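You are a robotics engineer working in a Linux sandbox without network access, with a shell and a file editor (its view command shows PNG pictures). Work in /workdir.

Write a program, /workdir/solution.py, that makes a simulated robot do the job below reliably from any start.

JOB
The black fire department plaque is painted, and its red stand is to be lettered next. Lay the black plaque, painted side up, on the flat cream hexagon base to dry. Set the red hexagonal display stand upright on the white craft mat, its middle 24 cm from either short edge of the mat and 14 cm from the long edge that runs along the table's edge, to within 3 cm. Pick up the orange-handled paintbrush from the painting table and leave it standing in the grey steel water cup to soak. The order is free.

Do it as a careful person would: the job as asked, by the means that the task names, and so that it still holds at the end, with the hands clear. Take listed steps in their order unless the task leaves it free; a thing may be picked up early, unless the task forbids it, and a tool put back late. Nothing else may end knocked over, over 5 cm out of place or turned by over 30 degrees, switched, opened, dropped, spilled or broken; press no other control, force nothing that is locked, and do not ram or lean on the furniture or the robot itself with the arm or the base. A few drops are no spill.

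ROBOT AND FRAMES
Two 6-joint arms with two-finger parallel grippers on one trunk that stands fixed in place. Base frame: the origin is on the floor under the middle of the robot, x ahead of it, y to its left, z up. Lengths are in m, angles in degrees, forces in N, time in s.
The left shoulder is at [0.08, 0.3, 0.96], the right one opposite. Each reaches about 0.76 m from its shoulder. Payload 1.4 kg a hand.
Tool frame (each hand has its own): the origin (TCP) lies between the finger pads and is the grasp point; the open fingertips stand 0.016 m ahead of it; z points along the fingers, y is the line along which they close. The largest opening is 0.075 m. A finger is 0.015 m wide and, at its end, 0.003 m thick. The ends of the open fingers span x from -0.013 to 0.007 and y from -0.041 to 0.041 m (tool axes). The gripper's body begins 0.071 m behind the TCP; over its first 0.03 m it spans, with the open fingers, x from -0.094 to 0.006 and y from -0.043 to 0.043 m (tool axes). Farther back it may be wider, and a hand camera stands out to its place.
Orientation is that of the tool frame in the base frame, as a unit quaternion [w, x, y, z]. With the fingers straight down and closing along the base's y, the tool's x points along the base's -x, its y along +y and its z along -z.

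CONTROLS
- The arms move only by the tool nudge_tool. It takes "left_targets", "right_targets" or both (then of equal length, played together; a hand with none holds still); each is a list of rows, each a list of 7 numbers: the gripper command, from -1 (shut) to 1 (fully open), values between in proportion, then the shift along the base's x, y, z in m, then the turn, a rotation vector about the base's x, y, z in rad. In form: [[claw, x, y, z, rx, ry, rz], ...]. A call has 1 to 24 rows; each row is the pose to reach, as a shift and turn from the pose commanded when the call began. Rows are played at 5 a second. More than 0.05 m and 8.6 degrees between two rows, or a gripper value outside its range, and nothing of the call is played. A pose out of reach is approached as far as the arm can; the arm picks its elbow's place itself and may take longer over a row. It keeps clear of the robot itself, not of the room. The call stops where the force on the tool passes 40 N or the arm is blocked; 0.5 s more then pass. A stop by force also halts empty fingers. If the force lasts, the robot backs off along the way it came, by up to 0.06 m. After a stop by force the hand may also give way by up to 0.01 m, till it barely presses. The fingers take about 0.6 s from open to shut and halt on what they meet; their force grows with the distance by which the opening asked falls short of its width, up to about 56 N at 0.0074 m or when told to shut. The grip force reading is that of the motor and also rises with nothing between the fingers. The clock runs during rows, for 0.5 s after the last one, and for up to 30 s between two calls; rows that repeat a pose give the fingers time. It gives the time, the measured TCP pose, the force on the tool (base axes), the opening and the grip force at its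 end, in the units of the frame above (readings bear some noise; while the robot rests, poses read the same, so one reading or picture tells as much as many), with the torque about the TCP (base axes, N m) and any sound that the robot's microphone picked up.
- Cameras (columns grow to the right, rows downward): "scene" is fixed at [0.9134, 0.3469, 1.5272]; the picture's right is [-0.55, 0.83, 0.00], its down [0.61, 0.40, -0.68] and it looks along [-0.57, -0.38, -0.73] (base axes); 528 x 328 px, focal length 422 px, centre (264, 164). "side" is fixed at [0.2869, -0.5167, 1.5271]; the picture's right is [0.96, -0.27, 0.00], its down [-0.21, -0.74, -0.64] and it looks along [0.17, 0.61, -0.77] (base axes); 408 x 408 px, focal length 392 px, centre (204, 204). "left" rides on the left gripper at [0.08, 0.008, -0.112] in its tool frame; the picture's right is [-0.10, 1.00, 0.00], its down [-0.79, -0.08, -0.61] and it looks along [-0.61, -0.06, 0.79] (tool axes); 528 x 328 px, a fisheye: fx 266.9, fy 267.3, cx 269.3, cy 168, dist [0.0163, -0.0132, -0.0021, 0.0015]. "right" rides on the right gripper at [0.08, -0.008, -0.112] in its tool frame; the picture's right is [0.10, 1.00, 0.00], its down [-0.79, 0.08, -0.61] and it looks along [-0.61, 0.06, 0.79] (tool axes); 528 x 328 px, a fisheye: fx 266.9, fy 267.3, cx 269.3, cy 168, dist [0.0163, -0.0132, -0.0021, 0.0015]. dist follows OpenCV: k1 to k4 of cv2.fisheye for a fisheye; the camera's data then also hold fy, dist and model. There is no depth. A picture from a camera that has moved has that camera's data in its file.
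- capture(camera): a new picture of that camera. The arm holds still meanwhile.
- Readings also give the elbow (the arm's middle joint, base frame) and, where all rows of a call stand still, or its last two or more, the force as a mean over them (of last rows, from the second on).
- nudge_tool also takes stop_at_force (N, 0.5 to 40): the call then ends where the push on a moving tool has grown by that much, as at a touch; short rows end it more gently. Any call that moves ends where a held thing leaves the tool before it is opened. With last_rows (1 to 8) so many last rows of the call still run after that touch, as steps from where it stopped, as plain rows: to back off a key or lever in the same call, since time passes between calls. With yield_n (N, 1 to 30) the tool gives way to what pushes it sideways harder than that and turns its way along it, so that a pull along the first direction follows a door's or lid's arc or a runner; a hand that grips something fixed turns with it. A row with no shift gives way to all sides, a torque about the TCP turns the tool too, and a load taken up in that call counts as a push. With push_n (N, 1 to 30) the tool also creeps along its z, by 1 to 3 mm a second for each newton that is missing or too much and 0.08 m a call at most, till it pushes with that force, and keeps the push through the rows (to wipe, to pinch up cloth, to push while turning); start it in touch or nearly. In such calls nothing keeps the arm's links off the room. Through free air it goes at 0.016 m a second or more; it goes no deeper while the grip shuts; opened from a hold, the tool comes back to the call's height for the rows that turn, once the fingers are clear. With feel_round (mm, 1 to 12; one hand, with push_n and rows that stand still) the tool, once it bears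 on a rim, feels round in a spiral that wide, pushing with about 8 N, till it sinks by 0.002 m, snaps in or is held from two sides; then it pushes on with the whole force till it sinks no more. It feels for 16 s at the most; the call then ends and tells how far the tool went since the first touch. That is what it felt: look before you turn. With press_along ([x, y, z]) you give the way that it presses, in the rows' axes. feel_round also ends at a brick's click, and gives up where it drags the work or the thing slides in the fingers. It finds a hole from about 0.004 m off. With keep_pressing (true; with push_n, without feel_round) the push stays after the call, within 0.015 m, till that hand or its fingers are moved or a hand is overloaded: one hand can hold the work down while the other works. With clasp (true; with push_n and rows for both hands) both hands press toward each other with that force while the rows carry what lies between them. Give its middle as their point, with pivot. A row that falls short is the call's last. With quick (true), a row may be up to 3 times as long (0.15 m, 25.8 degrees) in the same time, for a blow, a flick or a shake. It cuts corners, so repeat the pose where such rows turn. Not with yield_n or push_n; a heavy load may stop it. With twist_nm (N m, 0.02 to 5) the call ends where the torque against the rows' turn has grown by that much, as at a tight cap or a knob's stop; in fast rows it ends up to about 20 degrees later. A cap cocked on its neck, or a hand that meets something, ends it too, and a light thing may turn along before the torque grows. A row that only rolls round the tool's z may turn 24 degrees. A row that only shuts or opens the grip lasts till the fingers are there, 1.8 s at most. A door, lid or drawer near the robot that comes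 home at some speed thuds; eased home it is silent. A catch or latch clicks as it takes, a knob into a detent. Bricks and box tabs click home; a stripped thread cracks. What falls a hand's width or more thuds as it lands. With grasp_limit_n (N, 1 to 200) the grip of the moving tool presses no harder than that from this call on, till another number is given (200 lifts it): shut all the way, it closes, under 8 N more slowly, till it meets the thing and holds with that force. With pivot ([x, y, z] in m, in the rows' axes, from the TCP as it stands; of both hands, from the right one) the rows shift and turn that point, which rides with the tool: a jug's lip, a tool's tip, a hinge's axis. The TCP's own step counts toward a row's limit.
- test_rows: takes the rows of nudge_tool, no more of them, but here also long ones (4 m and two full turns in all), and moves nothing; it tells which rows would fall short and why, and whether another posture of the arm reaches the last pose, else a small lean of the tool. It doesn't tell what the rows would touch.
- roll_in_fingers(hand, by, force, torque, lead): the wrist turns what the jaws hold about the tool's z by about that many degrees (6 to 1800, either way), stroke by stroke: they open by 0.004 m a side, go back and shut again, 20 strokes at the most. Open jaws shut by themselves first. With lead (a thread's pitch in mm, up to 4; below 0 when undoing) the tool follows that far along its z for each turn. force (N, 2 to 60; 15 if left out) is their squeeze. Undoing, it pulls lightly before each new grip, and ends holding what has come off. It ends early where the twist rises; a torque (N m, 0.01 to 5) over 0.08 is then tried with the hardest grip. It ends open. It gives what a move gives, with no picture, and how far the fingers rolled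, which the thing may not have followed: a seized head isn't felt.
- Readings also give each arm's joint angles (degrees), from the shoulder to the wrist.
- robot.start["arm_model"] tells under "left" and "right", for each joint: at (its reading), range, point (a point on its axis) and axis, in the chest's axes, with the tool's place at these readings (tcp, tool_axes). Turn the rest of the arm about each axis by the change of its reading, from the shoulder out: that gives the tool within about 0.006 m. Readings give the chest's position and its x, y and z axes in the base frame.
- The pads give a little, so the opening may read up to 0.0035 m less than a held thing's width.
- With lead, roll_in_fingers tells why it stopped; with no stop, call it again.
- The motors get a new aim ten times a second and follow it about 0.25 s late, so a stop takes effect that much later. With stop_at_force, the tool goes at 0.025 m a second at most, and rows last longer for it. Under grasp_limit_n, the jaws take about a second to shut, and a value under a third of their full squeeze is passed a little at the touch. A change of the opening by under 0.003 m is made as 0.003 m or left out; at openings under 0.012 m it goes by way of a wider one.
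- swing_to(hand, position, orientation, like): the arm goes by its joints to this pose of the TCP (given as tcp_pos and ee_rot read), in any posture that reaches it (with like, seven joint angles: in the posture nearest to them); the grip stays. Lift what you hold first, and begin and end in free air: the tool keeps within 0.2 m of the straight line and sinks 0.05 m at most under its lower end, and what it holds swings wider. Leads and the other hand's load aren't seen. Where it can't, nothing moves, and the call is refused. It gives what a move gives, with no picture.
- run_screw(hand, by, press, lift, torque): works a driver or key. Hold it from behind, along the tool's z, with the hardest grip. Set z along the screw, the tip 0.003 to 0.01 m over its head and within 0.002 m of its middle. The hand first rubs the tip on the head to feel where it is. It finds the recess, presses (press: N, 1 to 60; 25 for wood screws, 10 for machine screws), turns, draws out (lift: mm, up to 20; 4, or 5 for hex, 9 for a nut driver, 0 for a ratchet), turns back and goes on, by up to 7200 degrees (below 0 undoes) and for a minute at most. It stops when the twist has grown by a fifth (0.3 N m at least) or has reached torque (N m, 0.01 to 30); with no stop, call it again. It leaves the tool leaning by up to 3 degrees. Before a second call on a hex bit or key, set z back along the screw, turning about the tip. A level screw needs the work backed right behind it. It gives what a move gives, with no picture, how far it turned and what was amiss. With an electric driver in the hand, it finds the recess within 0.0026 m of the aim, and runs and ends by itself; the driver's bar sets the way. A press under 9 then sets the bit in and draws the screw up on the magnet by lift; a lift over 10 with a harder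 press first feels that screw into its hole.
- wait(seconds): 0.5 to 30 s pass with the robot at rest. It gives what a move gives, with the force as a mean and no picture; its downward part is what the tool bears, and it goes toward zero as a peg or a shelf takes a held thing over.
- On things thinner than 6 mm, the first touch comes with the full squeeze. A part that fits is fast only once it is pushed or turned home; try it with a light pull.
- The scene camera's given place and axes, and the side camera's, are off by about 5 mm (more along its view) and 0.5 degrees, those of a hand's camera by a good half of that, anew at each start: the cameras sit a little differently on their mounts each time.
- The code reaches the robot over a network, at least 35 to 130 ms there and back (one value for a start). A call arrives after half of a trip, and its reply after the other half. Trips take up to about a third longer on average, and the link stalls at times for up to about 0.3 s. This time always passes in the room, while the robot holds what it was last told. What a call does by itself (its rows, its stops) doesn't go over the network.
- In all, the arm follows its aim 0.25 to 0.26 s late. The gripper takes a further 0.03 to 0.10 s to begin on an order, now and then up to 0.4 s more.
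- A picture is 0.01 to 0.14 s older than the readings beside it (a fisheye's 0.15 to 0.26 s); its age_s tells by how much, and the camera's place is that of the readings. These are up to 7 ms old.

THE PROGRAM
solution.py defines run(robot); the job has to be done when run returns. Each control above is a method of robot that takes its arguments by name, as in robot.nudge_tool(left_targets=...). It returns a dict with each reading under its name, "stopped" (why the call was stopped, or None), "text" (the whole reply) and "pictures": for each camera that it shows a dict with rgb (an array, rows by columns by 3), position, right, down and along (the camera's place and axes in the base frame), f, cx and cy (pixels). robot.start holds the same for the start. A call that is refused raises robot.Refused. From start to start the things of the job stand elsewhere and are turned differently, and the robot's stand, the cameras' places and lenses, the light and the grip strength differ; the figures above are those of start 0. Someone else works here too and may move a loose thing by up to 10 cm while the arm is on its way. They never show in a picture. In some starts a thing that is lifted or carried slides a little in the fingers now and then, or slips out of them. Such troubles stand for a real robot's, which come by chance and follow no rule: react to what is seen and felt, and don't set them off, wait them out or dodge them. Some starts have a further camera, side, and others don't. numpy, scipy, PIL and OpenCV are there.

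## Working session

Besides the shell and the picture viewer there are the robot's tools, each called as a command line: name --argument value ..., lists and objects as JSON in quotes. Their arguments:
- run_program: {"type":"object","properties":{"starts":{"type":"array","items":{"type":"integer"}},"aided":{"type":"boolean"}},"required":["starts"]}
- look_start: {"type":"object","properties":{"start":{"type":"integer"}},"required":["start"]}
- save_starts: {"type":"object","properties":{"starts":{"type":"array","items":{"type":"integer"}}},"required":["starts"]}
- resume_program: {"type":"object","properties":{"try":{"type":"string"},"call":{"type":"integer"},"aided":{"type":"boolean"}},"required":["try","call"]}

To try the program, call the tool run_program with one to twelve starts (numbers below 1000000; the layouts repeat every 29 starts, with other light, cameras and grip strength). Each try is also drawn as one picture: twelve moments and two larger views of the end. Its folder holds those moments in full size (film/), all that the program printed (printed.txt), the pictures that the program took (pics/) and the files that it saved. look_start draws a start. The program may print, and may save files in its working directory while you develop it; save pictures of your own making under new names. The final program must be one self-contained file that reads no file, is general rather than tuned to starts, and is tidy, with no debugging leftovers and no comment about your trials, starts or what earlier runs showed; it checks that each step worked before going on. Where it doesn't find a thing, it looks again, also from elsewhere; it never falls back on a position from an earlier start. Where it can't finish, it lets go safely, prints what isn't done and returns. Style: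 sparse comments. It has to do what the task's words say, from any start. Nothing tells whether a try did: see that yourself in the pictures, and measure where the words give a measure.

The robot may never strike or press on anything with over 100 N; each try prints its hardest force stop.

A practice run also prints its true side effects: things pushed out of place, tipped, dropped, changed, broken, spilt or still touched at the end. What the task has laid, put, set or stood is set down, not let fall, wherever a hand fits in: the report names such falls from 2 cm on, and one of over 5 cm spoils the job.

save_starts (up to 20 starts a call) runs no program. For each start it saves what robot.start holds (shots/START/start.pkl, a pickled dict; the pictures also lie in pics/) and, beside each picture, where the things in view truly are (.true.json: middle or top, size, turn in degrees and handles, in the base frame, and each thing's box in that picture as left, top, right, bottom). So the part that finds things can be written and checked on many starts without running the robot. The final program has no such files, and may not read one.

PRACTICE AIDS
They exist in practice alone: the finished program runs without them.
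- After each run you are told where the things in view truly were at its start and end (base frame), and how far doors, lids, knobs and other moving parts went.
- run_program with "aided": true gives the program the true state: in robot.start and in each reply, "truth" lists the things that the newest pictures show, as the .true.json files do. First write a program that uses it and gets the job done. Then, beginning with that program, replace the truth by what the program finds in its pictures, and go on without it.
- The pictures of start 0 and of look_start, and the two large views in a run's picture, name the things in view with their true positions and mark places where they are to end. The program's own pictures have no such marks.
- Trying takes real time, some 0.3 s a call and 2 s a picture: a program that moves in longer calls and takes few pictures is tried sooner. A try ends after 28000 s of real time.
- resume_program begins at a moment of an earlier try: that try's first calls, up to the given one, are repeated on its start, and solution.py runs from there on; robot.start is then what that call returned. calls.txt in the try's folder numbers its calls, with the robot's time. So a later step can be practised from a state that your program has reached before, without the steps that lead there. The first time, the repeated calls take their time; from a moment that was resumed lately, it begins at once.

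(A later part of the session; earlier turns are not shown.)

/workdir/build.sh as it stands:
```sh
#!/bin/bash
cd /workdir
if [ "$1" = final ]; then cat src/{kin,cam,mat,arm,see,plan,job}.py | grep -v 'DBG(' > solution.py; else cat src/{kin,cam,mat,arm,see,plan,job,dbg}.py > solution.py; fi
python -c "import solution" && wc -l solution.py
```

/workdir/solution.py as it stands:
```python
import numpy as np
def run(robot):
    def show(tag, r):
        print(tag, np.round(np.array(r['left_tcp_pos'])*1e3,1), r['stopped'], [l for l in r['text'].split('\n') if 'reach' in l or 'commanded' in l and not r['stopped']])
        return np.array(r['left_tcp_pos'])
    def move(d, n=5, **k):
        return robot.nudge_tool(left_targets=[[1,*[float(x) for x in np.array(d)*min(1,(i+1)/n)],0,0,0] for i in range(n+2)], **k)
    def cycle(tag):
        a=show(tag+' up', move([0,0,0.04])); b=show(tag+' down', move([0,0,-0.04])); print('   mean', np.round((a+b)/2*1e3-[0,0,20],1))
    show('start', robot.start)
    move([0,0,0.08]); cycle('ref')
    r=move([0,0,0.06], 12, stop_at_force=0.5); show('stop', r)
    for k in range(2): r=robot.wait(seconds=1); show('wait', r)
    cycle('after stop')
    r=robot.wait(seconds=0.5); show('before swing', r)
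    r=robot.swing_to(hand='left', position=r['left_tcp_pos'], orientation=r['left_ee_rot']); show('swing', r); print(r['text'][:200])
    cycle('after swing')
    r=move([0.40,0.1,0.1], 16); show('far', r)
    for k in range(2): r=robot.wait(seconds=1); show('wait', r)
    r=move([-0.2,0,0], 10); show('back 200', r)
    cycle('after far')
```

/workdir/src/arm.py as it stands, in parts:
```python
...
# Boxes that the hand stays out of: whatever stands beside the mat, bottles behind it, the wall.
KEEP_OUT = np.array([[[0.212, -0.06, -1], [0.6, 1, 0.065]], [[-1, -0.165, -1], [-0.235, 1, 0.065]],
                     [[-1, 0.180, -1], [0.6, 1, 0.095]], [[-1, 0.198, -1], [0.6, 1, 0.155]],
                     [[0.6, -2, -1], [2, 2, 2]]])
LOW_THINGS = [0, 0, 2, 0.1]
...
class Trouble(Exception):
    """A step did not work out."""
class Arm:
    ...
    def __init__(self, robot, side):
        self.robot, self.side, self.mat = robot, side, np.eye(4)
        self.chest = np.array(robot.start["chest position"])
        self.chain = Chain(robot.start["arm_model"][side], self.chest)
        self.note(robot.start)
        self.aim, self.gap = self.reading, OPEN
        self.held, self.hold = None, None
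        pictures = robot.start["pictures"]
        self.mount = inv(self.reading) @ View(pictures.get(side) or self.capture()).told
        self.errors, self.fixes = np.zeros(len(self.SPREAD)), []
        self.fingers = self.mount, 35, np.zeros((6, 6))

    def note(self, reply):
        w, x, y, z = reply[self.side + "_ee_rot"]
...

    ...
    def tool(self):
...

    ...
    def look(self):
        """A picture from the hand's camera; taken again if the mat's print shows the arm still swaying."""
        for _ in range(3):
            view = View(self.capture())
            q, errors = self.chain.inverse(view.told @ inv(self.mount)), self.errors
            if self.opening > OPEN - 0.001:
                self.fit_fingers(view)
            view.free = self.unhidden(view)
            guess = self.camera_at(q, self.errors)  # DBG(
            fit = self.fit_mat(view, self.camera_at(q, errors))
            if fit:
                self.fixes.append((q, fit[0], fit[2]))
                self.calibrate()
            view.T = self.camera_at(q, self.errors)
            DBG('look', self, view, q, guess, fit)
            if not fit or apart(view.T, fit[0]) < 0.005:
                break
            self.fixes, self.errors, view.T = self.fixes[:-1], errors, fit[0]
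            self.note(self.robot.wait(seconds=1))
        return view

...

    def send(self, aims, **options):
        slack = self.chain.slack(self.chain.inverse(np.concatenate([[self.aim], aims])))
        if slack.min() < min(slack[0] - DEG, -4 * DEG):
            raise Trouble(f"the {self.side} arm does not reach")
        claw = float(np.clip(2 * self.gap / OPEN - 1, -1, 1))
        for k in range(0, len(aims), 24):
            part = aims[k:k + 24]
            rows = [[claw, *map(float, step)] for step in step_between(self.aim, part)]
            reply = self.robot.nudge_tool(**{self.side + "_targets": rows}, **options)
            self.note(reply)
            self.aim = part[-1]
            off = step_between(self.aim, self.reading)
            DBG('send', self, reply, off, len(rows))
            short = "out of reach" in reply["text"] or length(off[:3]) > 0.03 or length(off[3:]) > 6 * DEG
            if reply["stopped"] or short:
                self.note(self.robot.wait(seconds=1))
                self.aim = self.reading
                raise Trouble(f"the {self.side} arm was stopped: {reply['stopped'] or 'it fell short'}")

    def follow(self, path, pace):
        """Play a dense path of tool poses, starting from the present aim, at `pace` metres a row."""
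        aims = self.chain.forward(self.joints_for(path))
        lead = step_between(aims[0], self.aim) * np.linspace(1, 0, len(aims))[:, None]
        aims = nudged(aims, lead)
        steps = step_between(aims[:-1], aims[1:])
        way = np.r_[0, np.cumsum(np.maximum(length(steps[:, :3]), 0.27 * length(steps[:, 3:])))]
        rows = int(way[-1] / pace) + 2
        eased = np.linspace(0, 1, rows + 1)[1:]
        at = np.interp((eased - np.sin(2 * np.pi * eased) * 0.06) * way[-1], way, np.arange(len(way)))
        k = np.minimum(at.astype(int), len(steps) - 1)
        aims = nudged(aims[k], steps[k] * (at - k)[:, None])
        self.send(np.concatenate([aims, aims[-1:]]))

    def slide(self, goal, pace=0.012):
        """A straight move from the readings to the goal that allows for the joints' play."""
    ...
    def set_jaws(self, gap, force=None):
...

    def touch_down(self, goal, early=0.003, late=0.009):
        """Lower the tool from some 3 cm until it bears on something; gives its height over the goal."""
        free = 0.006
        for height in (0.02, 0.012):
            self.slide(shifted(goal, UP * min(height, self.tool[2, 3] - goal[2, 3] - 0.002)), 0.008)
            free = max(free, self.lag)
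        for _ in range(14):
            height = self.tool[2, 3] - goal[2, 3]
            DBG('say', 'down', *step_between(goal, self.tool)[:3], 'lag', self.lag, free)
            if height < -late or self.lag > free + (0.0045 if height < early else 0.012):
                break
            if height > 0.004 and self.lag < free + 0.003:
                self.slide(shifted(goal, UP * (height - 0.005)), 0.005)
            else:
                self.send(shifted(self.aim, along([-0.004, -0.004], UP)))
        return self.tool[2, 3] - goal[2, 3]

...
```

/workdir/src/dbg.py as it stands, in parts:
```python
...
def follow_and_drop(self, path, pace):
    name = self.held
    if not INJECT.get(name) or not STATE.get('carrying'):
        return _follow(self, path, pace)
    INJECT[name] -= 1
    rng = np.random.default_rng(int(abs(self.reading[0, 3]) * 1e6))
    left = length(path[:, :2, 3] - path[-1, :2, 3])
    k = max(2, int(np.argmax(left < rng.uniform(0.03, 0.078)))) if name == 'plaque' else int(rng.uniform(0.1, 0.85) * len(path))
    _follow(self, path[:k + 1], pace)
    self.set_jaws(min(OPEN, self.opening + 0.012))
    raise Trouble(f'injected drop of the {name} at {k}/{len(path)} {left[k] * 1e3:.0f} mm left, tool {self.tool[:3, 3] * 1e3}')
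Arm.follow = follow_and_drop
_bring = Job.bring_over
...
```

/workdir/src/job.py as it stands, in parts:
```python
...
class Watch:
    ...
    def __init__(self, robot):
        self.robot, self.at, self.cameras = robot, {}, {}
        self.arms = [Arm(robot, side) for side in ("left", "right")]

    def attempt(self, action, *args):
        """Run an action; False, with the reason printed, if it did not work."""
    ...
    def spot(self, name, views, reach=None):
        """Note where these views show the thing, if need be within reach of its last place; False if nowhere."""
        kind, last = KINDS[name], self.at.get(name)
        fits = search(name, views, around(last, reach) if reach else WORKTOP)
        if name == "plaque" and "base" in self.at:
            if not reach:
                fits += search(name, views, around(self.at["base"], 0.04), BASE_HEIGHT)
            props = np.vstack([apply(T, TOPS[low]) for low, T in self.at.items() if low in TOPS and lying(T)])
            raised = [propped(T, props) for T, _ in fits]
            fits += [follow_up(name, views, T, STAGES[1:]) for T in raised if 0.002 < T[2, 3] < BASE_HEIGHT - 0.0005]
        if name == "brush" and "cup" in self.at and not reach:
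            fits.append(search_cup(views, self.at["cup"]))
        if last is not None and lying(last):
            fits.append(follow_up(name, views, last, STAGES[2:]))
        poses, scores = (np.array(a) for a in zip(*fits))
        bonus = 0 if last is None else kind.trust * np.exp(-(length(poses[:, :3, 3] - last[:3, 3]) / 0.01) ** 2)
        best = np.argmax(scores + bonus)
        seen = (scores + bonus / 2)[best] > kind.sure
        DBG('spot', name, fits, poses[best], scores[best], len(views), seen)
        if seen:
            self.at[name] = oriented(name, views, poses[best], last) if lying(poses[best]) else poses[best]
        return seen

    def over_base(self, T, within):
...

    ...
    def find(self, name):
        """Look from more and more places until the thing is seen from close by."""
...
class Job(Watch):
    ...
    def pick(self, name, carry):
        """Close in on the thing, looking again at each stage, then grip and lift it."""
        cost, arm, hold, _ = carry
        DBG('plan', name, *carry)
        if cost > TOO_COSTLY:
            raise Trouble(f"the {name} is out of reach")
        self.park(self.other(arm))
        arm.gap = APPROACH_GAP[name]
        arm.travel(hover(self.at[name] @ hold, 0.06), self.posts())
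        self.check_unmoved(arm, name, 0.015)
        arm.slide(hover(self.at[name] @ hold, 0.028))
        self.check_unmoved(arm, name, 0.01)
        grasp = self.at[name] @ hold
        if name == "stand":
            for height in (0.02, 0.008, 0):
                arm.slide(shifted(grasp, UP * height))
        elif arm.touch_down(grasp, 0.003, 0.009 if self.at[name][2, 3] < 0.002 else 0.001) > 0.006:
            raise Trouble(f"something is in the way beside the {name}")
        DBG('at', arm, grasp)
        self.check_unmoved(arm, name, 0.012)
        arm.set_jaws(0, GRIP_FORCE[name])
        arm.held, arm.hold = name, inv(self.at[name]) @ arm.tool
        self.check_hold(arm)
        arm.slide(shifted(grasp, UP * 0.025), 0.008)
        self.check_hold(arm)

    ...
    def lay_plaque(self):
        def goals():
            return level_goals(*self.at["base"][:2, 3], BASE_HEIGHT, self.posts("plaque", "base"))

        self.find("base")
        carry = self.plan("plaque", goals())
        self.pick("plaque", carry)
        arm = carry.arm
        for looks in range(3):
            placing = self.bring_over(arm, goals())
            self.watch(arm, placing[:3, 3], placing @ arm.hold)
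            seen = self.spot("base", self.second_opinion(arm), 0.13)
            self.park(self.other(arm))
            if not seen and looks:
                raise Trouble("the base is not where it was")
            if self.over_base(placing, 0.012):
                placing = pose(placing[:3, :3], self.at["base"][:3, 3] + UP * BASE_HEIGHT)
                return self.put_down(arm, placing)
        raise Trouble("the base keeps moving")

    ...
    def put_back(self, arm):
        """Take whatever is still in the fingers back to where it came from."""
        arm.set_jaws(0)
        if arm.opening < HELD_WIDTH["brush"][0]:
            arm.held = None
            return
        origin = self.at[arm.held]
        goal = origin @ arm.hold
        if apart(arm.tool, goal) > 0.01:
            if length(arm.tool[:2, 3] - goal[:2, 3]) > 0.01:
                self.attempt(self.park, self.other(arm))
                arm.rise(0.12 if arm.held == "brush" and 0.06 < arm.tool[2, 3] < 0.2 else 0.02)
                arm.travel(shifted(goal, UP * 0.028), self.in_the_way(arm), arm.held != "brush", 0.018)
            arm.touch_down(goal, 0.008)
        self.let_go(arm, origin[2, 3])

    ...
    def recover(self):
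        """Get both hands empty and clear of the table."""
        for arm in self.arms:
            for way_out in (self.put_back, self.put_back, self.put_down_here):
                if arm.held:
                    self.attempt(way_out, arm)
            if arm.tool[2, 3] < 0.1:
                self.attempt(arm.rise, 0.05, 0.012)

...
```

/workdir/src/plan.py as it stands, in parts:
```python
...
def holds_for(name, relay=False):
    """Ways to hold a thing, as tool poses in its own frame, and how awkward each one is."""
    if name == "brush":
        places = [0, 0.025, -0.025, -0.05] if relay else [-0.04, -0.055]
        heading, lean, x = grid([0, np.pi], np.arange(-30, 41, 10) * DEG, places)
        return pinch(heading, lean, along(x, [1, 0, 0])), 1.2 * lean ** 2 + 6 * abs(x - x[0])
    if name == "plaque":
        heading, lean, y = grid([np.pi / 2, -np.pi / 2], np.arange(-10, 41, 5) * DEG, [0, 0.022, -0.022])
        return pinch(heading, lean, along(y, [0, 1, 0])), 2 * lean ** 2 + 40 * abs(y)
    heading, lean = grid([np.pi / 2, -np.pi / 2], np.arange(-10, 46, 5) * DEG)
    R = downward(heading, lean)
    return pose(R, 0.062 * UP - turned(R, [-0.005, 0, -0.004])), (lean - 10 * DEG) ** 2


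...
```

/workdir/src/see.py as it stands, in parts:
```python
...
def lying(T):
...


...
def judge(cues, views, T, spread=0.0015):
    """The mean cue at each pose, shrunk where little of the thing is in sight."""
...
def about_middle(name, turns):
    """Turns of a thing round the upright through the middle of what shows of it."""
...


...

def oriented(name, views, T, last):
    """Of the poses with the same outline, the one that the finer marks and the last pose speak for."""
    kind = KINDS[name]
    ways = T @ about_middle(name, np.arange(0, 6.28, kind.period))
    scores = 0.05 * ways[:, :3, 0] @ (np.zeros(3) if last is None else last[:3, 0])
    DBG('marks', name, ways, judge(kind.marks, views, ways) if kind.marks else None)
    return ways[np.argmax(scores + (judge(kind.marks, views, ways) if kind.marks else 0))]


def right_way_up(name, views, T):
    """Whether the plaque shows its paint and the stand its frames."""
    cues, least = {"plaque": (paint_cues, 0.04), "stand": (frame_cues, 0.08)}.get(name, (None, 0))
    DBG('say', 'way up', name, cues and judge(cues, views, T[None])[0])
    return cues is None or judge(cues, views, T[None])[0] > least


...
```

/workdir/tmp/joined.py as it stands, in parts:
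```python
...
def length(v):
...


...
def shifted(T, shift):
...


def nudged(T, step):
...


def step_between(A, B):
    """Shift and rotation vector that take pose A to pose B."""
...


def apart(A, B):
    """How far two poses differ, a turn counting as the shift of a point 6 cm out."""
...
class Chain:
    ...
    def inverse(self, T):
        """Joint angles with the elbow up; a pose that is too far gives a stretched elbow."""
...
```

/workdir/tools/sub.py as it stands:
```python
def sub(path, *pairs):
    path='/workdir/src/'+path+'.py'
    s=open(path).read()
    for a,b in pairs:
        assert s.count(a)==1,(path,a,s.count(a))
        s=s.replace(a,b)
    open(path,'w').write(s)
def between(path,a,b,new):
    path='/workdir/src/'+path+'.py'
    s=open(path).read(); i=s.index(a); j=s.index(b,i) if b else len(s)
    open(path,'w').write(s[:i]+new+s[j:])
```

run_program --starts '[0]' --aided true

```text
start 0: the program ran to its end; ended at 31 s after 18 calls; force stops 0; side effects: none; picture: runs/017_start0/film.png
truly, at the start (base frame, m): black plaque middle [0.379, 0.163, 0.764], turned -155.0 degrees; bare hexagon base middle [0.523, 0.198, 0.769], turned -45.0 degrees; red display stand middle [0.43, 0.329, 0.799], turned -36.0 degrees; craft mat top [0.375, 0.163, 0.762], turned -45.0 degrees; round brush middle [0.502, 0.072, 0.766], turned 51.0 degrees; steel water cup middle [0.657, -0.101, 0.805], turned -142.0 degrees; crumpled paper towel middle [0.318, 0.397, 0.772], its own corners [[0.335, 0.375, 0.77], [0.342, 0.408, 0.769], [0.3, 0.417, 0.764], [0.295, 0.387, 0.769]], 57% lying open; paint palette middle [0.28, 0.28, 0.767], turned -24.0 degrees; nozzle cap middle [0.58, 0.309, 0.891], turned -100.0 degrees; bottle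 cap middle [0.551, 0.387, 0.831], turned -129.0 degrees; monkey bust middle [0.462, 0.45, 0.806], turned -45.0 degrees; bottle cap middle [0.576, 0.268, 0.824], turned -133.0 degrees; used paper towel middle [0.364, 0.461, 0.772], its own corners [[0.397, 0.453, 0.767], [0.369, 0.492, 0.773], [0.339, 0.479, 0.763], [0.353, 0.433, 0.766]], 71% lying open; water squeeze bottle middle [0.58, 0.309, 0.819], turned -100.0 degrees; thinner bottle middle [0.551, 0.387, 0.794], turned -129.0 degrees; black bottle cap middle [0.427, 0.466, 0.766], turned -45.0 degrees
truly, at the end (base frame, m): black plaque middle [0.379, 0.163, 0.764], turned -155.0 degrees; bare hexagon base middle [0.523, 0.198, 0.769], turned -45.0 degrees; red display stand middle [0.43, 0.329, 0.799], turned -36.0 degrees; craft mat top [0.375, 0.163, 0.762], turned -45.0 degrees; round brush middle [0.502, 0.072, 0.766], turned 51.0 degrees; steel water cup middle [0.657, -0.101, 0.805], turned -142.0 degrees; paint palette middle [0.28, 0.28, 0.767], turned -24.0 degrees; tape scrap middle [0.495, -0.131, 0.762], its own corners [[0.483, -0.149, 0.76], [0.516, -0.126, 0.762], [0.507, -0.113, 0.762], [0.474, -0.136, 0.76]], 100% lying open; crumpled paper towel middle [0.318, 0.397, 0.772], its own corners [[0.335, 0.375, 0.77], [0.342, 0.408, 0.769], [0.3, 0.417, 0.764], [0.295, 0.387, 0.769]], 57% lying open; used paper towel middle [0.364, 0.461, 0.772], its own corners [[0.397, 0.453, 0.767], [0.369, 0.492, 0.773], [0.339, 0.479, 0.763], [0.353, 0.433, 0.766]], 71% lying open; monkey bust middle [0.462, 0.45, 0.806], turned -45.0 degrees; black bottle cap middle [0.427, 0.466, 0.766], turned -45.0 degrees; rescue worker figure middle [0.431, 0.525, 0.792], turned -45.0 degrees; nozzle cap middle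 [0.58, 0.309, 0.891], turned -100.0 degrees; bottle cap middle [0.551, 0.387, 0.831], turned -129.0 degrees; pot lid middle [0.609, -0.019, 0.82], turned -135.0 degrees
start [393.6 299.7 892.7] None []
ref up [ 392.5  298.8 1005.2] None ['left hand out of reach, approached as far as the arm can: row 5 (row 5: joint 4 at its end (1 is at the shoulder); short by 0.007 m and 0.0 degrees)']
ref down [392.7 299.3 964.2] None []
   mean [392.6 299.  964.7]
stop [394.2 299.4 963.6] stopped in row 2 (left hand): the force on the tool changed by as much as was asked; the commanded pose now lies on the row's line, as far along as the tool got []
wait [391.7 299.1 961.5] None []
wait [391.7 299.1 961.5] None []
after stop up [ 390.9  299.8 1002.9] None []
after stop down [392.6 300.  964.5] None []
   mean [391.8 299.9 963.7]
before swing [392.6 300.  964.5] None []
swing [392.5 299.7 964.5] None []
time_s: 15.4
left_tcp_pos: [0.3925, 0.2997, 0.9645]
left_ee_rot: [-0.007, 0.005, 1.0, 0.004]
left_contact_force: [1.0, -0.9, -0.1]
left_wrist_torque: [-0.03, -0.02, 0.04]
left_opening: 0.0751
left_gri
after swing up [ 391.7  299.9 1005.3] None []
after swing down [392.8 299.6 966. ] None []
   mean [392.2 299.7 965.6]
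far [443.9 310.3 978.3] None ['left hand out of reach, approached as far as the arm can: row 3 (row 3: joint 4 at its end (1 is at the shoulder); short by 0.029 m and 0.0 degrees)']
wait [443.9 310.4 978.3] None []
wait [444.  310.4 978.3] None []
back 200 [244.5 311.5 974.5] None []
after far up [ 239.7  312.8 1013.8] None []
after far down [241.7 312.9 977.9] None []
   mean [240.7 312.8 975.8]
```

```bash
cd /workdir && PYTHONPATH=tools python - <<'E'
from sub import *
between('arm','    def send(self, aims, **options):','    def follow(self, path, pace):','''    def play(self, aims, **options):
        claw = float(np.clip(2 * self.gap / OPEN - 1, -1, 1))
        rows = [[claw, *map(float, step)] for step in step_between(self.aim, aims)]
        reply = self.robot.nudge_tool(**{self.side + "_targets": rows}, **options)
        self.note(reply)
        self.aim = aims[-1]
        return reply

    def send(self, aims, **options):
        """Play the aims; a hand that does not get there is left without any push on it."""
        slack = self.chain.slack(self.chain.inverse(np.concatenate([[self.aim], aims])))
        if slack.min() < min(slack[0] - DEG, -4 * DEG):
            raise Trouble(f"the {self.side} arm does not reach")
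        for k in range(0, len(aims), 24):
            reply = self.play(aims[k:k + 24], **options)
            off = step_between(self.aim, self.reading)
            DBG('send', self, reply, off, len(aims))
            if reply["stopped"] or "out of reach" in reply["text"]:
                self.note(self.robot.wait(seconds=1))
                self.aim = self.reading
                self.secure &= "left the tool" not in reply["text"]
                raise Trouble(reply["stopped"] or f"the {self.side} arm fell short")
            if length(off[:3]) > 0.03 or length(off[3:]) > 6 * DEG:
                self.play(nudged(self.aim, off * np.linspace(0, 1, 9)[1:, None]))
                raise Trouble(f"the {self.side} hand has met something")

''')
sub('arm',
('self.held, self.hold = None, None\n','self.held, self.hold, self.secure = None, None, True\n'),
('''        free = 0.006
        for height in (0.02, 0.012):
            self.slide(shifted(goal, UP * min(height, self.tool[2, 3] - goal[2, 3] - 0.002)), 0.008)
            free = max(free, self.lag)
''','''        free = 0.006
        for height in (0.02, 0.012):
            if self.lag < 0.016:
                self.slide(shifted(goal, UP * min(height, self.tool[2, 3] - goal[2, 3] - 0.002)), 0.008)
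            free = np.clip(self.lag, free, 0.012)
'''),
('''KEEP_OUT = np.array([[[0.212, -0.06, -1], [0.6, 1, 0.065]], [[-1, -0.165, -1], [-0.235, 1, 0.065]],
                     [[-1, 0.180, -1], [0.6, 1, 0.095]], [[-1, 0.198, -1], [0.6, 1, 0.155]],
                     [[0.6, -2, -1], [2, 2, 2]]])''',
'''KEEP_OUT = np.array([[[0.212, 0, -1], [0.6, 1, 0.065]], [[0.26, -0.022, -1], [0.6, 1, 0.068]],
                     [[-1, -0.165, -1], [-0.235, 1, 0.065]], [[-1, 0.180, -1], [0.6, 1, 0.095]],
                     [[-1, 0.198, -1], [0.6, 1, 0.155]], [[0.6, -2, -1], [2, 2, 2]]])'''))
between('see','def oriented(','def right_way_up(','''def oriented(name, views, T, last, votes):
    """Of the poses with the same outline, the one that the finer marks have spoken for since it last moved."""
    kind = KINDS[name]
    turns = np.arange(0, 6.28, kind.period)
    ways = T @ about_middle(name, turns)
    if last is not None:
        ways = np.roll(ways, -np.argmax(ways[:, :3, 0] @ last[:3, 0]), 0)
        votes = 0.8 * votes * (apart(ways[0], last) < 0.02) + 0.05 * np.cos(turns)
    DBG('marks', name, ways, judge(kind.marks, views, ways) if kind.marks else None)
    votes = votes + (judge(kind.marks, views, ways) if kind.marks else 0 * turns)
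    return ways[votes.argmax()], np.roll(votes, -votes.argmax())


''')
sub('plan',('[0, 0.025, -0.025, -0.05] if relay','[0, 0.025, -0.025, -0.05, 0.045, -0.07] if relay'))
sub('job',
('self.robot, self.at, self.cameras = robot, {}, {}','self.robot, self.at, self.votes, self.cameras = robot, {}, dict.fromkeys(KINDS, 0), {}'),
('''        if seen:
            self.at[name] = oriented(name, views, poses[best], last) if lying(poses[best]) else poses[best]
''','''        if seen and lying(poses[best]):
            self.at[name], self.votes[name] = oriented(name, views, poses[best], last, self.votes[name])
        elif seen:
            self.at[name] = poses[best]
'''),
('arm.held, arm.hold = name, inv(self.at[name]) @ arm.tool\n','arm.held, arm.hold, arm.secure = name, inv(self.at[name]) @ arm.tool, True\n'),
('''        self.find("base")
        carry''','''        if self.at["plaque"][2, 3] < 0.002 or not self.over_base(self.at["plaque"], 0.08):
            self.find("base")
        carry'''),
('''        arm.set_jaws(0)
        if arm.opening < HELD_WIDTH["brush"][0]:
            arm.held = None
            return
        origin = self.at[arm.held]
''','''        origin = self.at[arm.held]
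'''),
('"""Take whatever is still in the fingers back to where it came from."""','"""Take the held thing back to where it came from."""'),
('''            for way_out in (self.put_back, self.put_back, self.put_down_here):
                if arm.held:
                    self.attempt(way_out, arm)
''','''            for _ in range(3):
                if arm.held and self.attempt(arm.set_jaws, 0) and arm.opening < HELD_WIDTH["brush"][0]:
                    arm.held = None
                if arm.held:
                    self.attempt(self.put_back if arm.secure else self.put_down_here, arm)
                    arm.secure = False
'''))
sub('dbg',("    self.set_jaws(min(OPEN, self.opening + 0.012))\n","    self.set_jaws(min(OPEN, self.opening + 0.012))\n    self.secure = False\n"))
E
./build.sh && python tools/t_plan.py 'range(29)' 2>&1 | cut -c1-170
```

```text
1730 solution.py
 0 pl l 0.09 el 104  53 x -0 y -0 | st l 0.21 el 118 127 x -0 y -2 | br l 0.32 el  58  60 x-41 y  0 0s
 1 pl l 0.89 el 123  48 x -0 y  6 | st l 0.24 el  68 112 x -0 y -2 | br r 0.50 el  82  93 x-57 y  0 0s
 2 pl l 0.23 el  83  46 x -0 y  2 | st l 0.20 el 110 105 x -0 y -2 | br r 0.63 el 112  53 x-45 y  0 0s
 3 pl l 0.09 el  90  62 x  0 y  0 | st l 0.21 el 125 127 x -0 y -2 | br inf | relay br l 0.49 el  59  63 x 46 y  0 1s
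 4 pl l 0.27 el  92  63 x -0 y  2 | st l 0.21 el 112 114 x -0 y -2 | br r 0.30 el  66  83 x-38 y -0 0s
 5 pl l 0.41 el  83  52 x -0 y  3 | st l 0.13 el  99  96 x -0 y  2 | br r 0.67 el 112  48 x-45 y  0 0s
 6 pl l 0.07 el 100  59 x  0 y -0 | st l 0.23 el 124 122 x -0 y -2 | br l 0.20 el  59  59 x-41 y  0 0s
 7 pl l 0.13 el 108  59 x  0 y  0 | st l 0.23 el 124 122 x -0 y -2 | br l 0.25 el  63  51 x-41 y  0 0s
 8 pl l 0.06 el 109  58 x -0 y -0 | st l 0.21 el 112 114 x -0 y -2 | br r 0.49 el  98  71 x-42 y  0 0s
 9 pl l 0.47 el 111  52 x -0 y -3 | st l 0.22 el 106 114 x -0 y -2 | br r 0.53 el  49  91 x-38 y -0 0s
10 pl l 0.08 el  92  68 x  0 y -1 | st l 0.21 el 118 127 x -0 y -2 | br l 0.26 el  46  60 x-40 y -0 0s
11 pl l 0.35 el 103  63 x -0 y  2 | st l 1.85 el 108  99 x -0 y  4 | br inf | relay br r 3.12 el  52  90 x-43 y -0 1s
12 pl l 0.60 el  92  52 x -0 y -5 | st l 0.20 el 116 109 x -0 y  2 | br r 0.27 el  60  82 x-38 y -0 0s
13 pl l 0.60 el 101  58 x -0 y -5 | st l 0.13 el 107 100 x -0 y -2 | br r 0.26 el  51  71 x-38 y -0 0s
14 pl l 0.28 el  97  63 x -0 y -2 | st l 0.21 el 120 114 x -0 y  2 | br r 4.45 el  55  49 x-59 y  0 | relay br l 0.34 el  57  88 x 27 y -0 1s
15 pl l 0.60 el  90  80 x -0 y  5 | st l 0.21 el 112 114 x -0 y -2 | br r 0.51 el  88  48 x-42 y  0 0s
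16 pl l 0.08 el 106  59 x  0 y -0 | st l 0.23 el 124 122 x -0 y -2 | br r 4.72 el  69  61 x-59 y  0 | relay br l 0.30 el  68  77 x 27 y -0 1s
17 pl l 0.03 el  77  68 x -0 y -0 | st l 0.20 el 120 118 x -0 y -2 | br r 0.28 el  79  51 x-42 y  0 0s
18 pl l 0.31 el 100  52 x -0 y  2 | st l 0.22 el 106 114 x -0 y -2 | br l 0.43 el  48  48 x-41 y  0 0s
19 pl l 0.05 el 111  70 x -0 y  0 | st l 1.66 el 121 118 x -0 y  4 | br l 0.19 el  94  66 x-41 y  0 0s
20 pl l 0.42 el  85  52 x -0 y -3 | st l 0.22 el  98  99 x -0 y -2 | br r 0.79 el  84  44 x-60 y  0 0s
21 pl l 0.72 el 115  53 x -0 y -3 | st l 0.20 el 116 118 x -0 y -2 | br r 0.46 el  65  94 x-38 y -0 0s
22 pl l 0.22 el 100  53 x -0 y -0 | st l 0.21 el 118 127 x -0 y -2 | br r 2.05 el  43  96 x-50 y -0 | relay br l 0.11 el  68  85 x  2 y -0 1s
23 pl l 0.63 el  84  44 x -0 y -1 | st l 0.21 el 112 114 x -0 y -2 | br r 4.45 el  55  50 x-59 y  0 | relay br l 0.34 el  57  88 x 27 y -0 1s
24 pl l 0.13 el  72  54 x  0 y -0 | st l 0.21 el 112 114 x -0 y -2 | br r 0.28 el  92  68 x-42 y  0 0s
25 pl l 0.49 el 101  53 x -0 y -3 | st l 0.22 el  93  93 x -0 y -2 | br r 9.40 el  41  55 x-48 y -0 | relay br r 0.55 el  50  71 x 47 y -0 0s
26 pl l 0.68 el  77  54 x -0 y  3 | st l 0.21 el 112 114 x -0 y -2 | br r 1.40 el  62  86 x-38 y -0 | relay br r 0.22 el  79  79 x  2 y -0 1s
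27 pl l 0.03 el 108  70 x -0 y  0 | st l 0.21 el 118 127 x -0 y -2 | br l 0.21 el  61  50 x-41 y  0 0s
28 pl l 0.73 el  64  48 x -0 y -5 | st l 0.20 el 106  94 x -0 y -2 | br r 1.90 el  47 102 x-50 y -0 | relay br r 0.22 el  53  80 x  2 y -0 1s
```

run_program --starts '[0,1,2,3]' --aided true

```text
start 0: the program ran to its end; ended at 359 s after 280 calls; force stops 0; side effects: none; picture: runs/018_start0/film.png
truly, at the start (base frame, m): black plaque middle [0.379, 0.163, 0.764], turned -155.0 degrees; bare hexagon base middle [0.523, 0.198, 0.769], turned -45.0 degrees; red display stand middle [0.43, 0.329, 0.799], turned -36.0 degrees; craft mat top [0.375, 0.163, 0.762], turned -45.0 degrees; round brush middle [0.502, 0.072, 0.766], turned 51.0 degrees; steel water cup middle [0.657, -0.101, 0.805], turned -142.0 degrees; crumpled paper towel middle [0.318, 0.397, 0.772], its own corners [[0.335, 0.375, 0.77], [0.342, 0.408, 0.769], [0.3, 0.417, 0.764], [0.295, 0.387, 0.769]], 57% lying open; paint palette middle [0.28, 0.28, 0.767], turned -24.0 degrees; nozzle cap middle [0.58, 0.309, 0.891], turned -100.0 degrees; bottle cap middle [0.551, 0.387, 0.831], turned -129.0 degrees; monkey bust middle [0.462, 0.45, 0.806], turned -45.0 degrees; bottle cap middle [0.576, 0.268, 0.824], turned -133.0 degrees; used paper towel middle [0.364, 0.461, 0.772], its own corners [[0.397, 0.453, 0.767], [0.369, 0.492, 0.773], [0.339, 0.479, 0.763], [0.353, 0.433, 0.766]], 71% lying open; water squeeze bottle middle [0.58, 0.309, 0.819], turned -100.0 degrees; thinner bottle middle [0.551, 0.387, 0.794], turned -129.0 degrees; black bottle cap middle [0.427, 0.466, 0.766], turned -45.0 degrees
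truly, at the end (base frame, m): black plaque middle [0.513, 0.199, 0.778], turned -165.0 degrees; bare hexagon base middle [0.515, 0.196, 0.769], turned -44.0 degrees; red display stand middle [0.376, 0.161, 0.799], turned -56.0 degrees; craft mat top [0.375, 0.163, 0.762], turned -45.0 degrees; round brush middle [0.635, -0.095, 0.837], turned 6.0 degrees; steel water cup middle [0.657, -0.101, 0.805], turned -142.0 degrees; paint palette middle [0.28, 0.28, 0.767], turned -24.0 degrees; crumpled paper towel middle [0.318, 0.397, 0.772], its own corners [[0.335, 0.375, 0.77], [0.342, 0.408, 0.769], [0.3, 0.417, 0.764], [0.295, 0.387, 0.769]], 57% lying open; used paper towel middle [0.364, 0.461, 0.772], its own corners [[0.397, 0.453, 0.767], [0.369, 0.492, 0.773], [0.339, 0.479, 0.763], [0.353, 0.433, 0.766]], 71% lying open; monkey bust middle [0.462, 0.45, 0.806], turned -45.0 degrees; black bottle cap middle [0.427, 0.466, 0.766], turned -45.0 degrees; nozzle cap middle [0.58, 0.309, 0.891], turned -100.0 degrees; bottle cap middle [0.551, 0.387, 0.831], turned -129.0 degrees; rescue worker figure middle [0.431, 0.525, 0.792], turned -45.0 degrees; bottle cap middle [0.576, 0.268, 0.824], turned -133.0 degrees; explorer figure middle [0.519, 0.432, 0.791], turned -45.0 degrees
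MOVED plaque during plaque 36 [-25.5 -84.9   0.    0.    0. ]
BADSEE [36 50s] spot plaque v17/1 0.46 (true 0.00 other 0.46) err [ 7.9 26.7 -0.  -0.5]  
Trouble: the plaque is not where it was
Trouble: stopped in row 10 (left hand): the held thing left the tool; the commanded pose is now the measured one
MOVED plaque during plaque 64 [ 67.2 132.2  -7.    0.    0. ]
Trouble: injected drop of the plaque at 24/41 29 mm left, tool [67.6 81.8 83.3]
Trouble: injected drop of the brush at 9/41 201 mm left, tool [164.4 -38.5 105.1]
Trouble: injected drop of the stand at 5/41 156 mm left, tool [-71.9 117.1  74.4]
Trouble: the left hand has met something
MOVED stand during stand 239 [ 10.6 -10.6  -2.    0.    0. ]

start 1: the program ran to its end; ended at 378 s after 311 calls; force stops 0; side effects: none; picture: runs/018_start1/film.png
truly, at the start (base frame, m): black plaque middle [0.392, 0.151, 0.764], turned 119.0 degrees; bare hexagon base middle [0.61, 0.07, 0.769], turned -90.0 degrees; red display stand middle [0.634, 0.252, 0.799], turned -98.0 degrees; craft mat top [0.48, 0.15, 0.762], turned -90.0 degrees; round brush middle [0.51, -0.011, 0.766], turned 14.0 degrees; steel water cup middle [0.45, -0.256, 0.805], turned 36.0 degrees; paint palette middle [0.496, 0.3, 0.767], turned -69.0 degrees; tape scrap middle [0.357, -0.143, 0.762], its own corners [[0.336, -0.146, 0.76], [0.376, -0.154, 0.762], [0.379, -0.139, 0.762], [0.339, -0.132, 0.76]], 100% lying open; pot lid middle [0.517, -0.145, 0.82], turned 180.0 degrees; gesso pot middle [0.517, -0.145, 0.791], turned 180.0 degrees; crumpled paper towel middle [0.605, 0.355, 0.772], its own corners [[0.602, 0.328, 0.77], [0.63, 0.347, 0.769], [0.607, 0.383, 0.764], [0.582, 0.365, 0.769]], 57% lying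 open; rinse cup middle [0.54, -0.09, 0.786], turned 60.0 degrees; used paper towel middle [0.683, 0.369, 0.772], its own corners [[0.701, 0.339, 0.767], [0.708, 0.387, 0.773], [0.678, 0.399, 0.763], [0.656, 0.356, 0.766]], 71% lying open; bottle cap middle [0.686, -0.132, 0.868], turned 180.0 degrees; brush cleaner bottle middle [0.686, -0.132, 0.816], turned 180.0 degrees; black bottle cap middle [0.731, 0.328, 0.766], turned -90.0 degrees
truly, at the end (base frame, m): black plaque middle [0.611, 0.069, 0.778], turned 61.0 degrees; bare hexagon base middle [0.612, 0.068, 0.769], turned -90.0 degrees; red display stand middle [0.478, 0.152, 0.799], turned -130.0 degrees; craft mat top [0.48, 0.15, 0.762], turned -90.0 degrees; round brush middle [0.457, -0.206, 0.851], turned 51.0 degrees; steel water cup middle [0.45, -0.256, 0.805], turned 36.0 degrees; tape scrap middle [0.357, -0.143, 0.762], its own corners [[0.336, -0.146, 0.76], [0.376, -0.154, 0.762], [0.379, -0.139, 0.762], [0.339, -0.132, 0.76]], 100% lying open; paint palette middle [0.495, 0.302, 0.767], turned -69.0 degrees; pot lid middle [0.517, -0.145, 0.82], turned -180.0 degrees; gesso pot middle [0.517, -0.145, 0.791], turned -180.0 degrees; crumpled paper towel middle [0.605, 0.355, 0.772], its own corners [[0.602, 0.328, 0.77], [0.63, 0.347, 0.769], [0.607, 0.383, 0.764], [0.582, 0.365, 0.769]], 57% lying open; rinse cup middle [0.54, -0.09, 0.786], turned 60.0 degrees
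Trouble: injected drop of the plaque at 34/41 35 mm left, tool [70.2 69.5 59.3]
Trouble: injected drop of the plaque at 2/41 37 mm left, tool [75.4 45.6 49.1]
BADSEE [77 107s] spot plaque v30/3 0.30 (true 0.28 other 0.26) err [ 3.  14.7 -9.  -1.7]  
Trouble: the plaque is not where it was
Trouble: injected drop of the brush at 26/41 44 mm left, tool [382.2 -67.7 243.5]
Trouble: the brush is not to be seen, or not the right way up
Trouble: injected drop of the stand at 13/41 126 mm left, tool [-74.5  72.7  63.7]
Trouble: the brush is not to be seen, or not the right way up
Not done: standing the brush in the cup

start 2: the program ran to its end; ended at 355 s after 276 calls; force stops 0; side effects: none; picture: runs/018_start2/film.png
truly, at the start (base frame, m): black plaque middle [0.428, 0.039, 0.764], turned 108.0 degrees; bare hexagon base middle [0.533, 0.102, 0.769], turned -136.0 degrees; red display stand middle [0.447, 0.242, 0.799], turned -43.0 degrees; craft mat top [0.41, 0.057, 0.762], turned -45.0 degrees; round brush middle [0.478, -0.061, 0.766], turned 29.0 degrees; steel water cup middle [0.648, -0.275, 0.805], turned -71.0 degrees; crumpled paper towel middle [0.354, 0.291, 0.772], its own corners [[0.37, 0.269, 0.77], [0.377, 0.302, 0.769], [0.335, 0.311, 0.764], [0.33, 0.281, 0.769]], 57% lying open; used paper towel middle [0.399, 0.355, 0.772], its own corners [[0.432, 0.347, 0.767], [0.404, 0.386, 0.773], [0.374, 0.373, 0.763], [0.389, 0.327, 0.766]], 71% lying open; monkey bust middle [0.498, 0.343, 0.806], turned -45.0 degrees; black bottle cap middle [0.462, 0.36, 0.766], turned -45.0 degrees; rescue worker figure middle [0.467, 0.419, 0.792], turned -45.0 degrees; tape scrap middle [0.53, -0.237, 0.762], its own corners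 [[0.518, -0.255, 0.76], [0.551, -0.232, 0.762], [0.543, -0.22, 0.762], [0.51, -0.242, 0.76]], 100% lying open; paint palette middle [0.315, 0.174, 0.767], turned -24.0 degrees; explorer figure middle [0.555, 0.326, 0.791], turned -45.0 degrees; bottle cap middle [0.587, 0.281, 0.831], turned -129.0 degrees; thinner bottle middle [0.587, 0.281, 0.794], turned -129.0 degrees
truly, at the end (base frame, m): black plaque middle [0.534, 0.106, 0.778], turned 113.0 degrees; bare hexagon base middle [0.533, 0.108, 0.769], turned -136.0 degrees; red display stand middle [0.41, 0.056, 0.799], turned -76.0 degrees; craft mat top [0.41, 0.057, 0.762], turned -45.0 degrees; round brush middle [0.635, -0.258, 0.835], turned -48.0 degrees; steel water cup middle [0.648, -0.275, 0.805], turned -71.0 degrees; crumpled paper towel middle [0.354, 0.291, 0.772], its own corners [[0.37, 0.269, 0.77], [0.377, 0.302, 0.769], [0.335, 0.311, 0.764], [0.33, 0.281, 0.769]], 57% lying open; used paper towel middle [0.399, 0.355, 0.772], its own corners [[0.432, 0.347, 0.767], [0.404, 0.386, 0.773], [0.374, 0.373, 0.763], [0.389, 0.327, 0.766]], 71% lying open; paint palette middle [0.313, 0.175, 0.767], turned -24.0 degrees; monkey bust middle [0.498, 0.343, 0.806], turned -45.0 degrees; black bottle cap middle [0.462, 0.36, 0.766], turned -45.0 degrees; rescue worker figure middle [0.467, 0.419, 0.792], turned -45.0 degrees; tape scrap middle [0.53, -0.237, 0.762], its own corners [[0.518, -0.255, 0.76], [0.551, -0.232, 0.762], [0.543, -0.22, 0.762], [0.51, -0.242, 0.76]], 100% lying open; bottle cap middle [0.587, 0.281, 0.831], turned -129.0 degrees; explorer figure middle [0.555, 0.326, 0.791], turned -45.0 degrees; bottle cap middle [0.579, 0.398, 0.827], turned -75.0 degrees
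Trouble: injected drop of the plaque at 26/41 31 mm left, tool [47.2 66.9 72.6]
Trouble: injected drop of the plaque at 2/41 33 mm left, tool [36.3 41.5 52.4]
Trouble: stopped in row 5 (left hand): the held thing left the tool; the commanded pose is now the measured one
Trouble: injected drop of the brush at 5/41 250 mm left, tool [127.9 -37.9 115.7]
Trouble: injected drop of the stand at 14/41 125 mm left, tool [-72.8  78.8  77. ]
Trouble: the left hand has met something
MOVED stand during stand 234 [ 39.6 -49.5 -11.    0.    0. ]

start 3: the program ran to its end; ended at 368 s after 283 calls; force stops 0; side effects: none; picture: runs/018_start3/film.png
truly, at the start (base frame, m): black plaque middle [0.343, 0.078, 0.764], turned -116.0 degrees; bare hexagon base middle [0.494, 0.22, 0.769], turned -101.0 degrees; red display stand middle [0.407, 0.346, 0.799], turned -36.0 degrees; craft mat top [0.375, 0.163, 0.762], turned -45.0 degrees; round brush middle [0.526, 0.064, 0.766], turned -142.0 degrees; steel water cup middle [0.619, -0.228, 0.805], turned 140.0 degrees; crumpled paper towel middle [0.318, 0.397, 0.772], its own corners [[0.335, 0.375, 0.77], [0.342, 0.408, 0.769], [0.3, 0.417, 0.764], [0.295, 0.387, 0.769]], 57% lying open; paint palette middle [0.28, 0.28, 0.767], turned -24.0 degrees; nozzle cap middle [0.58, 0.309, 0.891], turned -100.0 degrees; bottle cap middle [0.551, 0.387, 0.831], turned -129.0 degrees; monkey bust middle [0.462, 0.45, 0.806], turned -45.0 degrees; bottle cap middle [0.576, 0.268, 0.824], turned -133.0 degrees; used paper towel middle [0.364, 0.461, 0.772], its own corners [[0.397, 0.453, 0.767], [0.369, 0.492, 0.773], [0.339, 0.479, 0.763], [0.353, 0.433, 0.766]], 71% lying open; water squeeze bottle middle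 [0.58, 0.309, 0.819], turned -100.0 degrees; thinner bottle middle [0.551, 0.387, 0.794], turned -129.0 degrees; black bottle cap middle [0.427, 0.466, 0.766], turned -45.0 degrees
truly, at the end (base frame, m): black plaque middle [0.493, 0.222, 0.778], turned -155.0 degrees; bare hexagon base middle [0.492, 0.22, 0.769], turned -101.0 degrees; red display stand middle [0.373, 0.162, 0.799], turned -64.0 degrees; craft mat top [0.375, 0.163, 0.762], turned -45.0 degrees; round brush middle [0.624, -0.206, 0.835], turned -96.0 degrees; steel water cup middle [0.619, -0.228, 0.805], turned 140.0 degrees; paint palette middle [0.28, 0.28, 0.767], turned -24.0 degrees; crumpled paper towel middle [0.318, 0.397, 0.772], its own corners [[0.335, 0.375, 0.77], [0.342, 0.408, 0.769], [0.3, 0.417, 0.764], [0.295, 0.387, 0.769]], 57% lying open; used paper towel middle [0.364, 0.461, 0.772], its own corners [[0.397, 0.453, 0.767], [0.369, 0.492, 0.773], [0.339, 0.479, 0.763], [0.353, 0.433, 0.766]], 71% lying open; monkey bust middle [0.462, 0.45, 0.806], turned -45.0 degrees; black bottle cap middle [0.427, 0.466, 0.766], turned -45.0 degrees; nozzle cap middle [0.58, 0.309, 0.891], turned -100.0 degrees; bottle cap middle [0.551, 0.387, 0.831], turned -129.0 degrees; bottle cap middle [0.576, 0.268, 0.824], turned -133.0 degrees; rescue worker figure middle [0.431, 0.525, 0.792], turned -45.0 degrees; thinner bottle middle [0.551, 0.387, 0.794], turned -129.0 degrees
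Trouble: injected drop of the plaque at 33/41 36 mm left, tool [44.2 63.1 56.8]
Trouble: injected drop of the plaque at 2/41 62 mm left, tool [42.6 40.7 49.3]
Trouble: injected drop of the brush at 9/41 36 mm left, tool [162.  -43.5  46.6]
MOVED brush during brush 142 [-13.4  -7.8   4.    0.    0. ]
MOVED brush during brush 177 [-23.3 -33.2  13.    0.    0. ]
Trouble: injected drop of the stand at 28/41 56 mm left, tool [-33.4  21.4 101.2]
MOVED stand during stand 236 [  81.3 -106.8  -21.     0.     0. ]
```

```bash
cd /workdir && grep -n 'PLAN\|Trouble' runs/018_start2/log.txt | cut -c1-140; echo; grep -n -A12 'injected drop of the stand' runs/018_start0/log.txt | cut -c1-160; echo; grep -n -A14 'injected drop of the brush' runs/018_start1/log.txt | cut -c1-170; ls runs/018_start1/film
```

```text
22:[32 45s] PLAN plaque 0.27 left lean 20 A to [55.2 96.7 14. ]
37:[45 60s] PLAN plaque 0.02 left lean 21 B to [55.2 96.7 14. ]
38:Trouble: injected drop of the plaque at 26/41 31 mm left, tool [47.2 66.9 72.6]
45:[57 77s] PLAN plaque 1.18 left lean 15 A to [55.2 96.7 14. ]
59:[69 92s] PLAN plaque 0.0 left lean 15 B to [55.2 96.7 14. ]
60:Trouble: injected drop of the plaque at 2/41 33 mm left, tool [36.3 41.5 52.4]
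65:[77 103s] PLAN plaque 1.07 left lean 15 A to [55.2 96.7 14. ]
79:Trouble: stopped in row 5 (left hand): the held thing left the tool; the commanded pose is now the measured one
84:[96 127s] PLAN plaque 0.54 left lean 20 A to [55.2 96.7 14. ]
97:[107 141s] PLAN plaque 0.05 left lean 20 B to [55.2 96.7 14. ]
126:[136 175s] PLAN brush 0.45 right lean 20 A to [379.1 -82.2  85.6]
144:[149 191s] PLAN brush 0.3 right lean 20 A to [379.1 -82.2  85.6]
147:Trouble: injected drop of the brush at 5/41 250 mm left, tool [127.9 -37.9 115.7]
159:[164 206s] PLAN brush 0.41 right lean 20 A to [379.4 -83.4  85.6]
176:[176 222s] PLAN brush 0.28 right lean 20 A to [379.4 -83.4  85.6]
203:[209 270s] PLAN stand 0.2 left lean 35 A to [  0.  -24.5   0. ]
216:[219 284s] PLAN stand 0.01 left lean 35 B to [  0.  -24.5   0. ]
217:Trouble: injected drop of the stand at 14/41 125 mm left, tool [-72.8  78.8  77. ]
225:Trouble: the left hand has met something
232:[236 306s] PLAN stand 0.01 left lean 10 A to [  0.  -24.5   0. ]
245:[246 319s] PLAN stand 0.01 left lean 10 B to [  0.  -24.5   0. ]

227:Trouble: injected drop of the stand at 5/41 156 mm left, tool [-71.9 117.1  74.4]
228-[229 300s] send l 3 [ 5.4  2.7 14.8  0.5 -1.2 -0. ] [-4.3, 0.4, 7.6] None {}
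229-[229 300s] down 1.9 3.3 21.9 lag 14.8 12.0
230-[230 302s] send l 3 [13.   3.3 19.8  1.1 -2.9 -0. ] [-2.7, 0.4, 9.7] None {}
231-[230 302s] down 1.6 3.5 21.6 lag 19.8 12.0
232-[231 302s] send l 2 [17.3  4.7 23.1  1.5 -3.9  0.2] [-1.8, -0.2, 11.0] None {}
233-[231 302s] down 3.6 7.5 21.1 lag 23.1 12.0
234-[232 304s] send l 2 [17.4  5.  26.9  1.5 -4.1  0.2] [-1.3, -1.8, 12.9] None {}
235-Trouble: the left hand has met something
236-MOVED stand during stand 239 [ 10.6 -10.6  -2.    0.    0. ]
237-      truth: stand now [-68.4 124.7   7.   37.    0. ] was [-79.  135.3   9.   37.    0. ]
238-[239 315s] look#88 l placed 410/568 innov [ 1.   0.1  0.8 -0.1 -0.2 -0.2] res [ 0.8 -0.   0.7 -0.1 -0.2 -0.2]
239-[241 315s] spot stand v90/3 0.38 (true 0.38 other 0.00) err [-0.6  0.7 -0.   0.2]  

153:Trouble: injected drop of the brush at 26/41 44 mm left, tool [382.2 -67.7 243.5]
154-      truth: brush now [355.5 -44.  141.   89.   18. ] was [160.5   9.  104.    4.    0. ]
155-[170 218s] look#72 r placed 400/534 innov [-0.3 -1.4 -1.1  0.2 -0.1 -0.3] res [-0.1 -1.  -0.7  0.2 -0.1 -0.2]
156-[172 218s] spot brush v74/3 0.04 (true 0.00 other 0.10) err [-192.8   54.   -84.5  -33.9] UNSEEN 
157-[174 222s] look#75 r placed 419/605 innov [-1.4 -2.4  0.2  0.2 -0.3  0.2] res [-0.7 -2.   0.   0.2 -0.1  0.1]
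158-[176 222s] spot brush v77/3 0.04 (true 0.00 other 0.12) err [-191.4   52.3  -84.5  -36.9] UNSEEN 
159-[179 229s] look#78 l placed 413/558 innov [ 0.4 -1.   1.   0.3  0.   0.5] res [ 0.4 -1.   0.8  0.2  0.1  0.5]
160-[181 229s] spot brush v80/3 0.14 (true 0.00 other 0.14) err [-460.8  211.3  -84.5  -37.8] UNSEEN 
161-[183 232s] look#81 l placed 333/443 innov [ 0.1 -0.2 -2.   0.1  0.3  0.2] res [ 0.2 -0.2 -1.8  0.1  0.3  0.2]
162-[185 232s] spot brush v83/3 0.05 (true 0.00 other 0.11) err [-194.3   50.5  -84.5  -35.3] UNSEEN 
163-[188 239s] look#84 r placed 160/208 innov [-0.3  0.9  0.9  0.2  0.4 -0.5] res [-0.3  0.2  0.7  0.   0.2 -0.3]
164-[190 239s] spot brush v86/3 0.20 (true 0.00 other 0.17) err [18.2 -7.  -1.4  0. ] UNSEEN 
165-[192 243s] look#87 r placed 364/501 innov [ 2.   0.5 -1.6 -0.1 -0.3  0.1] res [ 1.2  0.2 -0.9 -0.  -0.   0.1]
166-[194 243s] spot brush v89/3 0.06 (true 0.00 other 0.10) err [-194.8   50.9  -84.5  -36.7] UNSEEN 
167-[197 251s] look#90 l placed 364/516 innov [ 0.3 -0.1  1.6  0.2 -0.4  0.3] res [ 0.1 -0.1  1.4  0.1 -0.3  0.3]
00_0s.png
01_43s.png
02_76s.png
03_113s.png
04_153s.png
05_198s.png
06_251s.png
07_294s.png
08_329s.png
09_343s.png
10_362s.png
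11_378s.png
```

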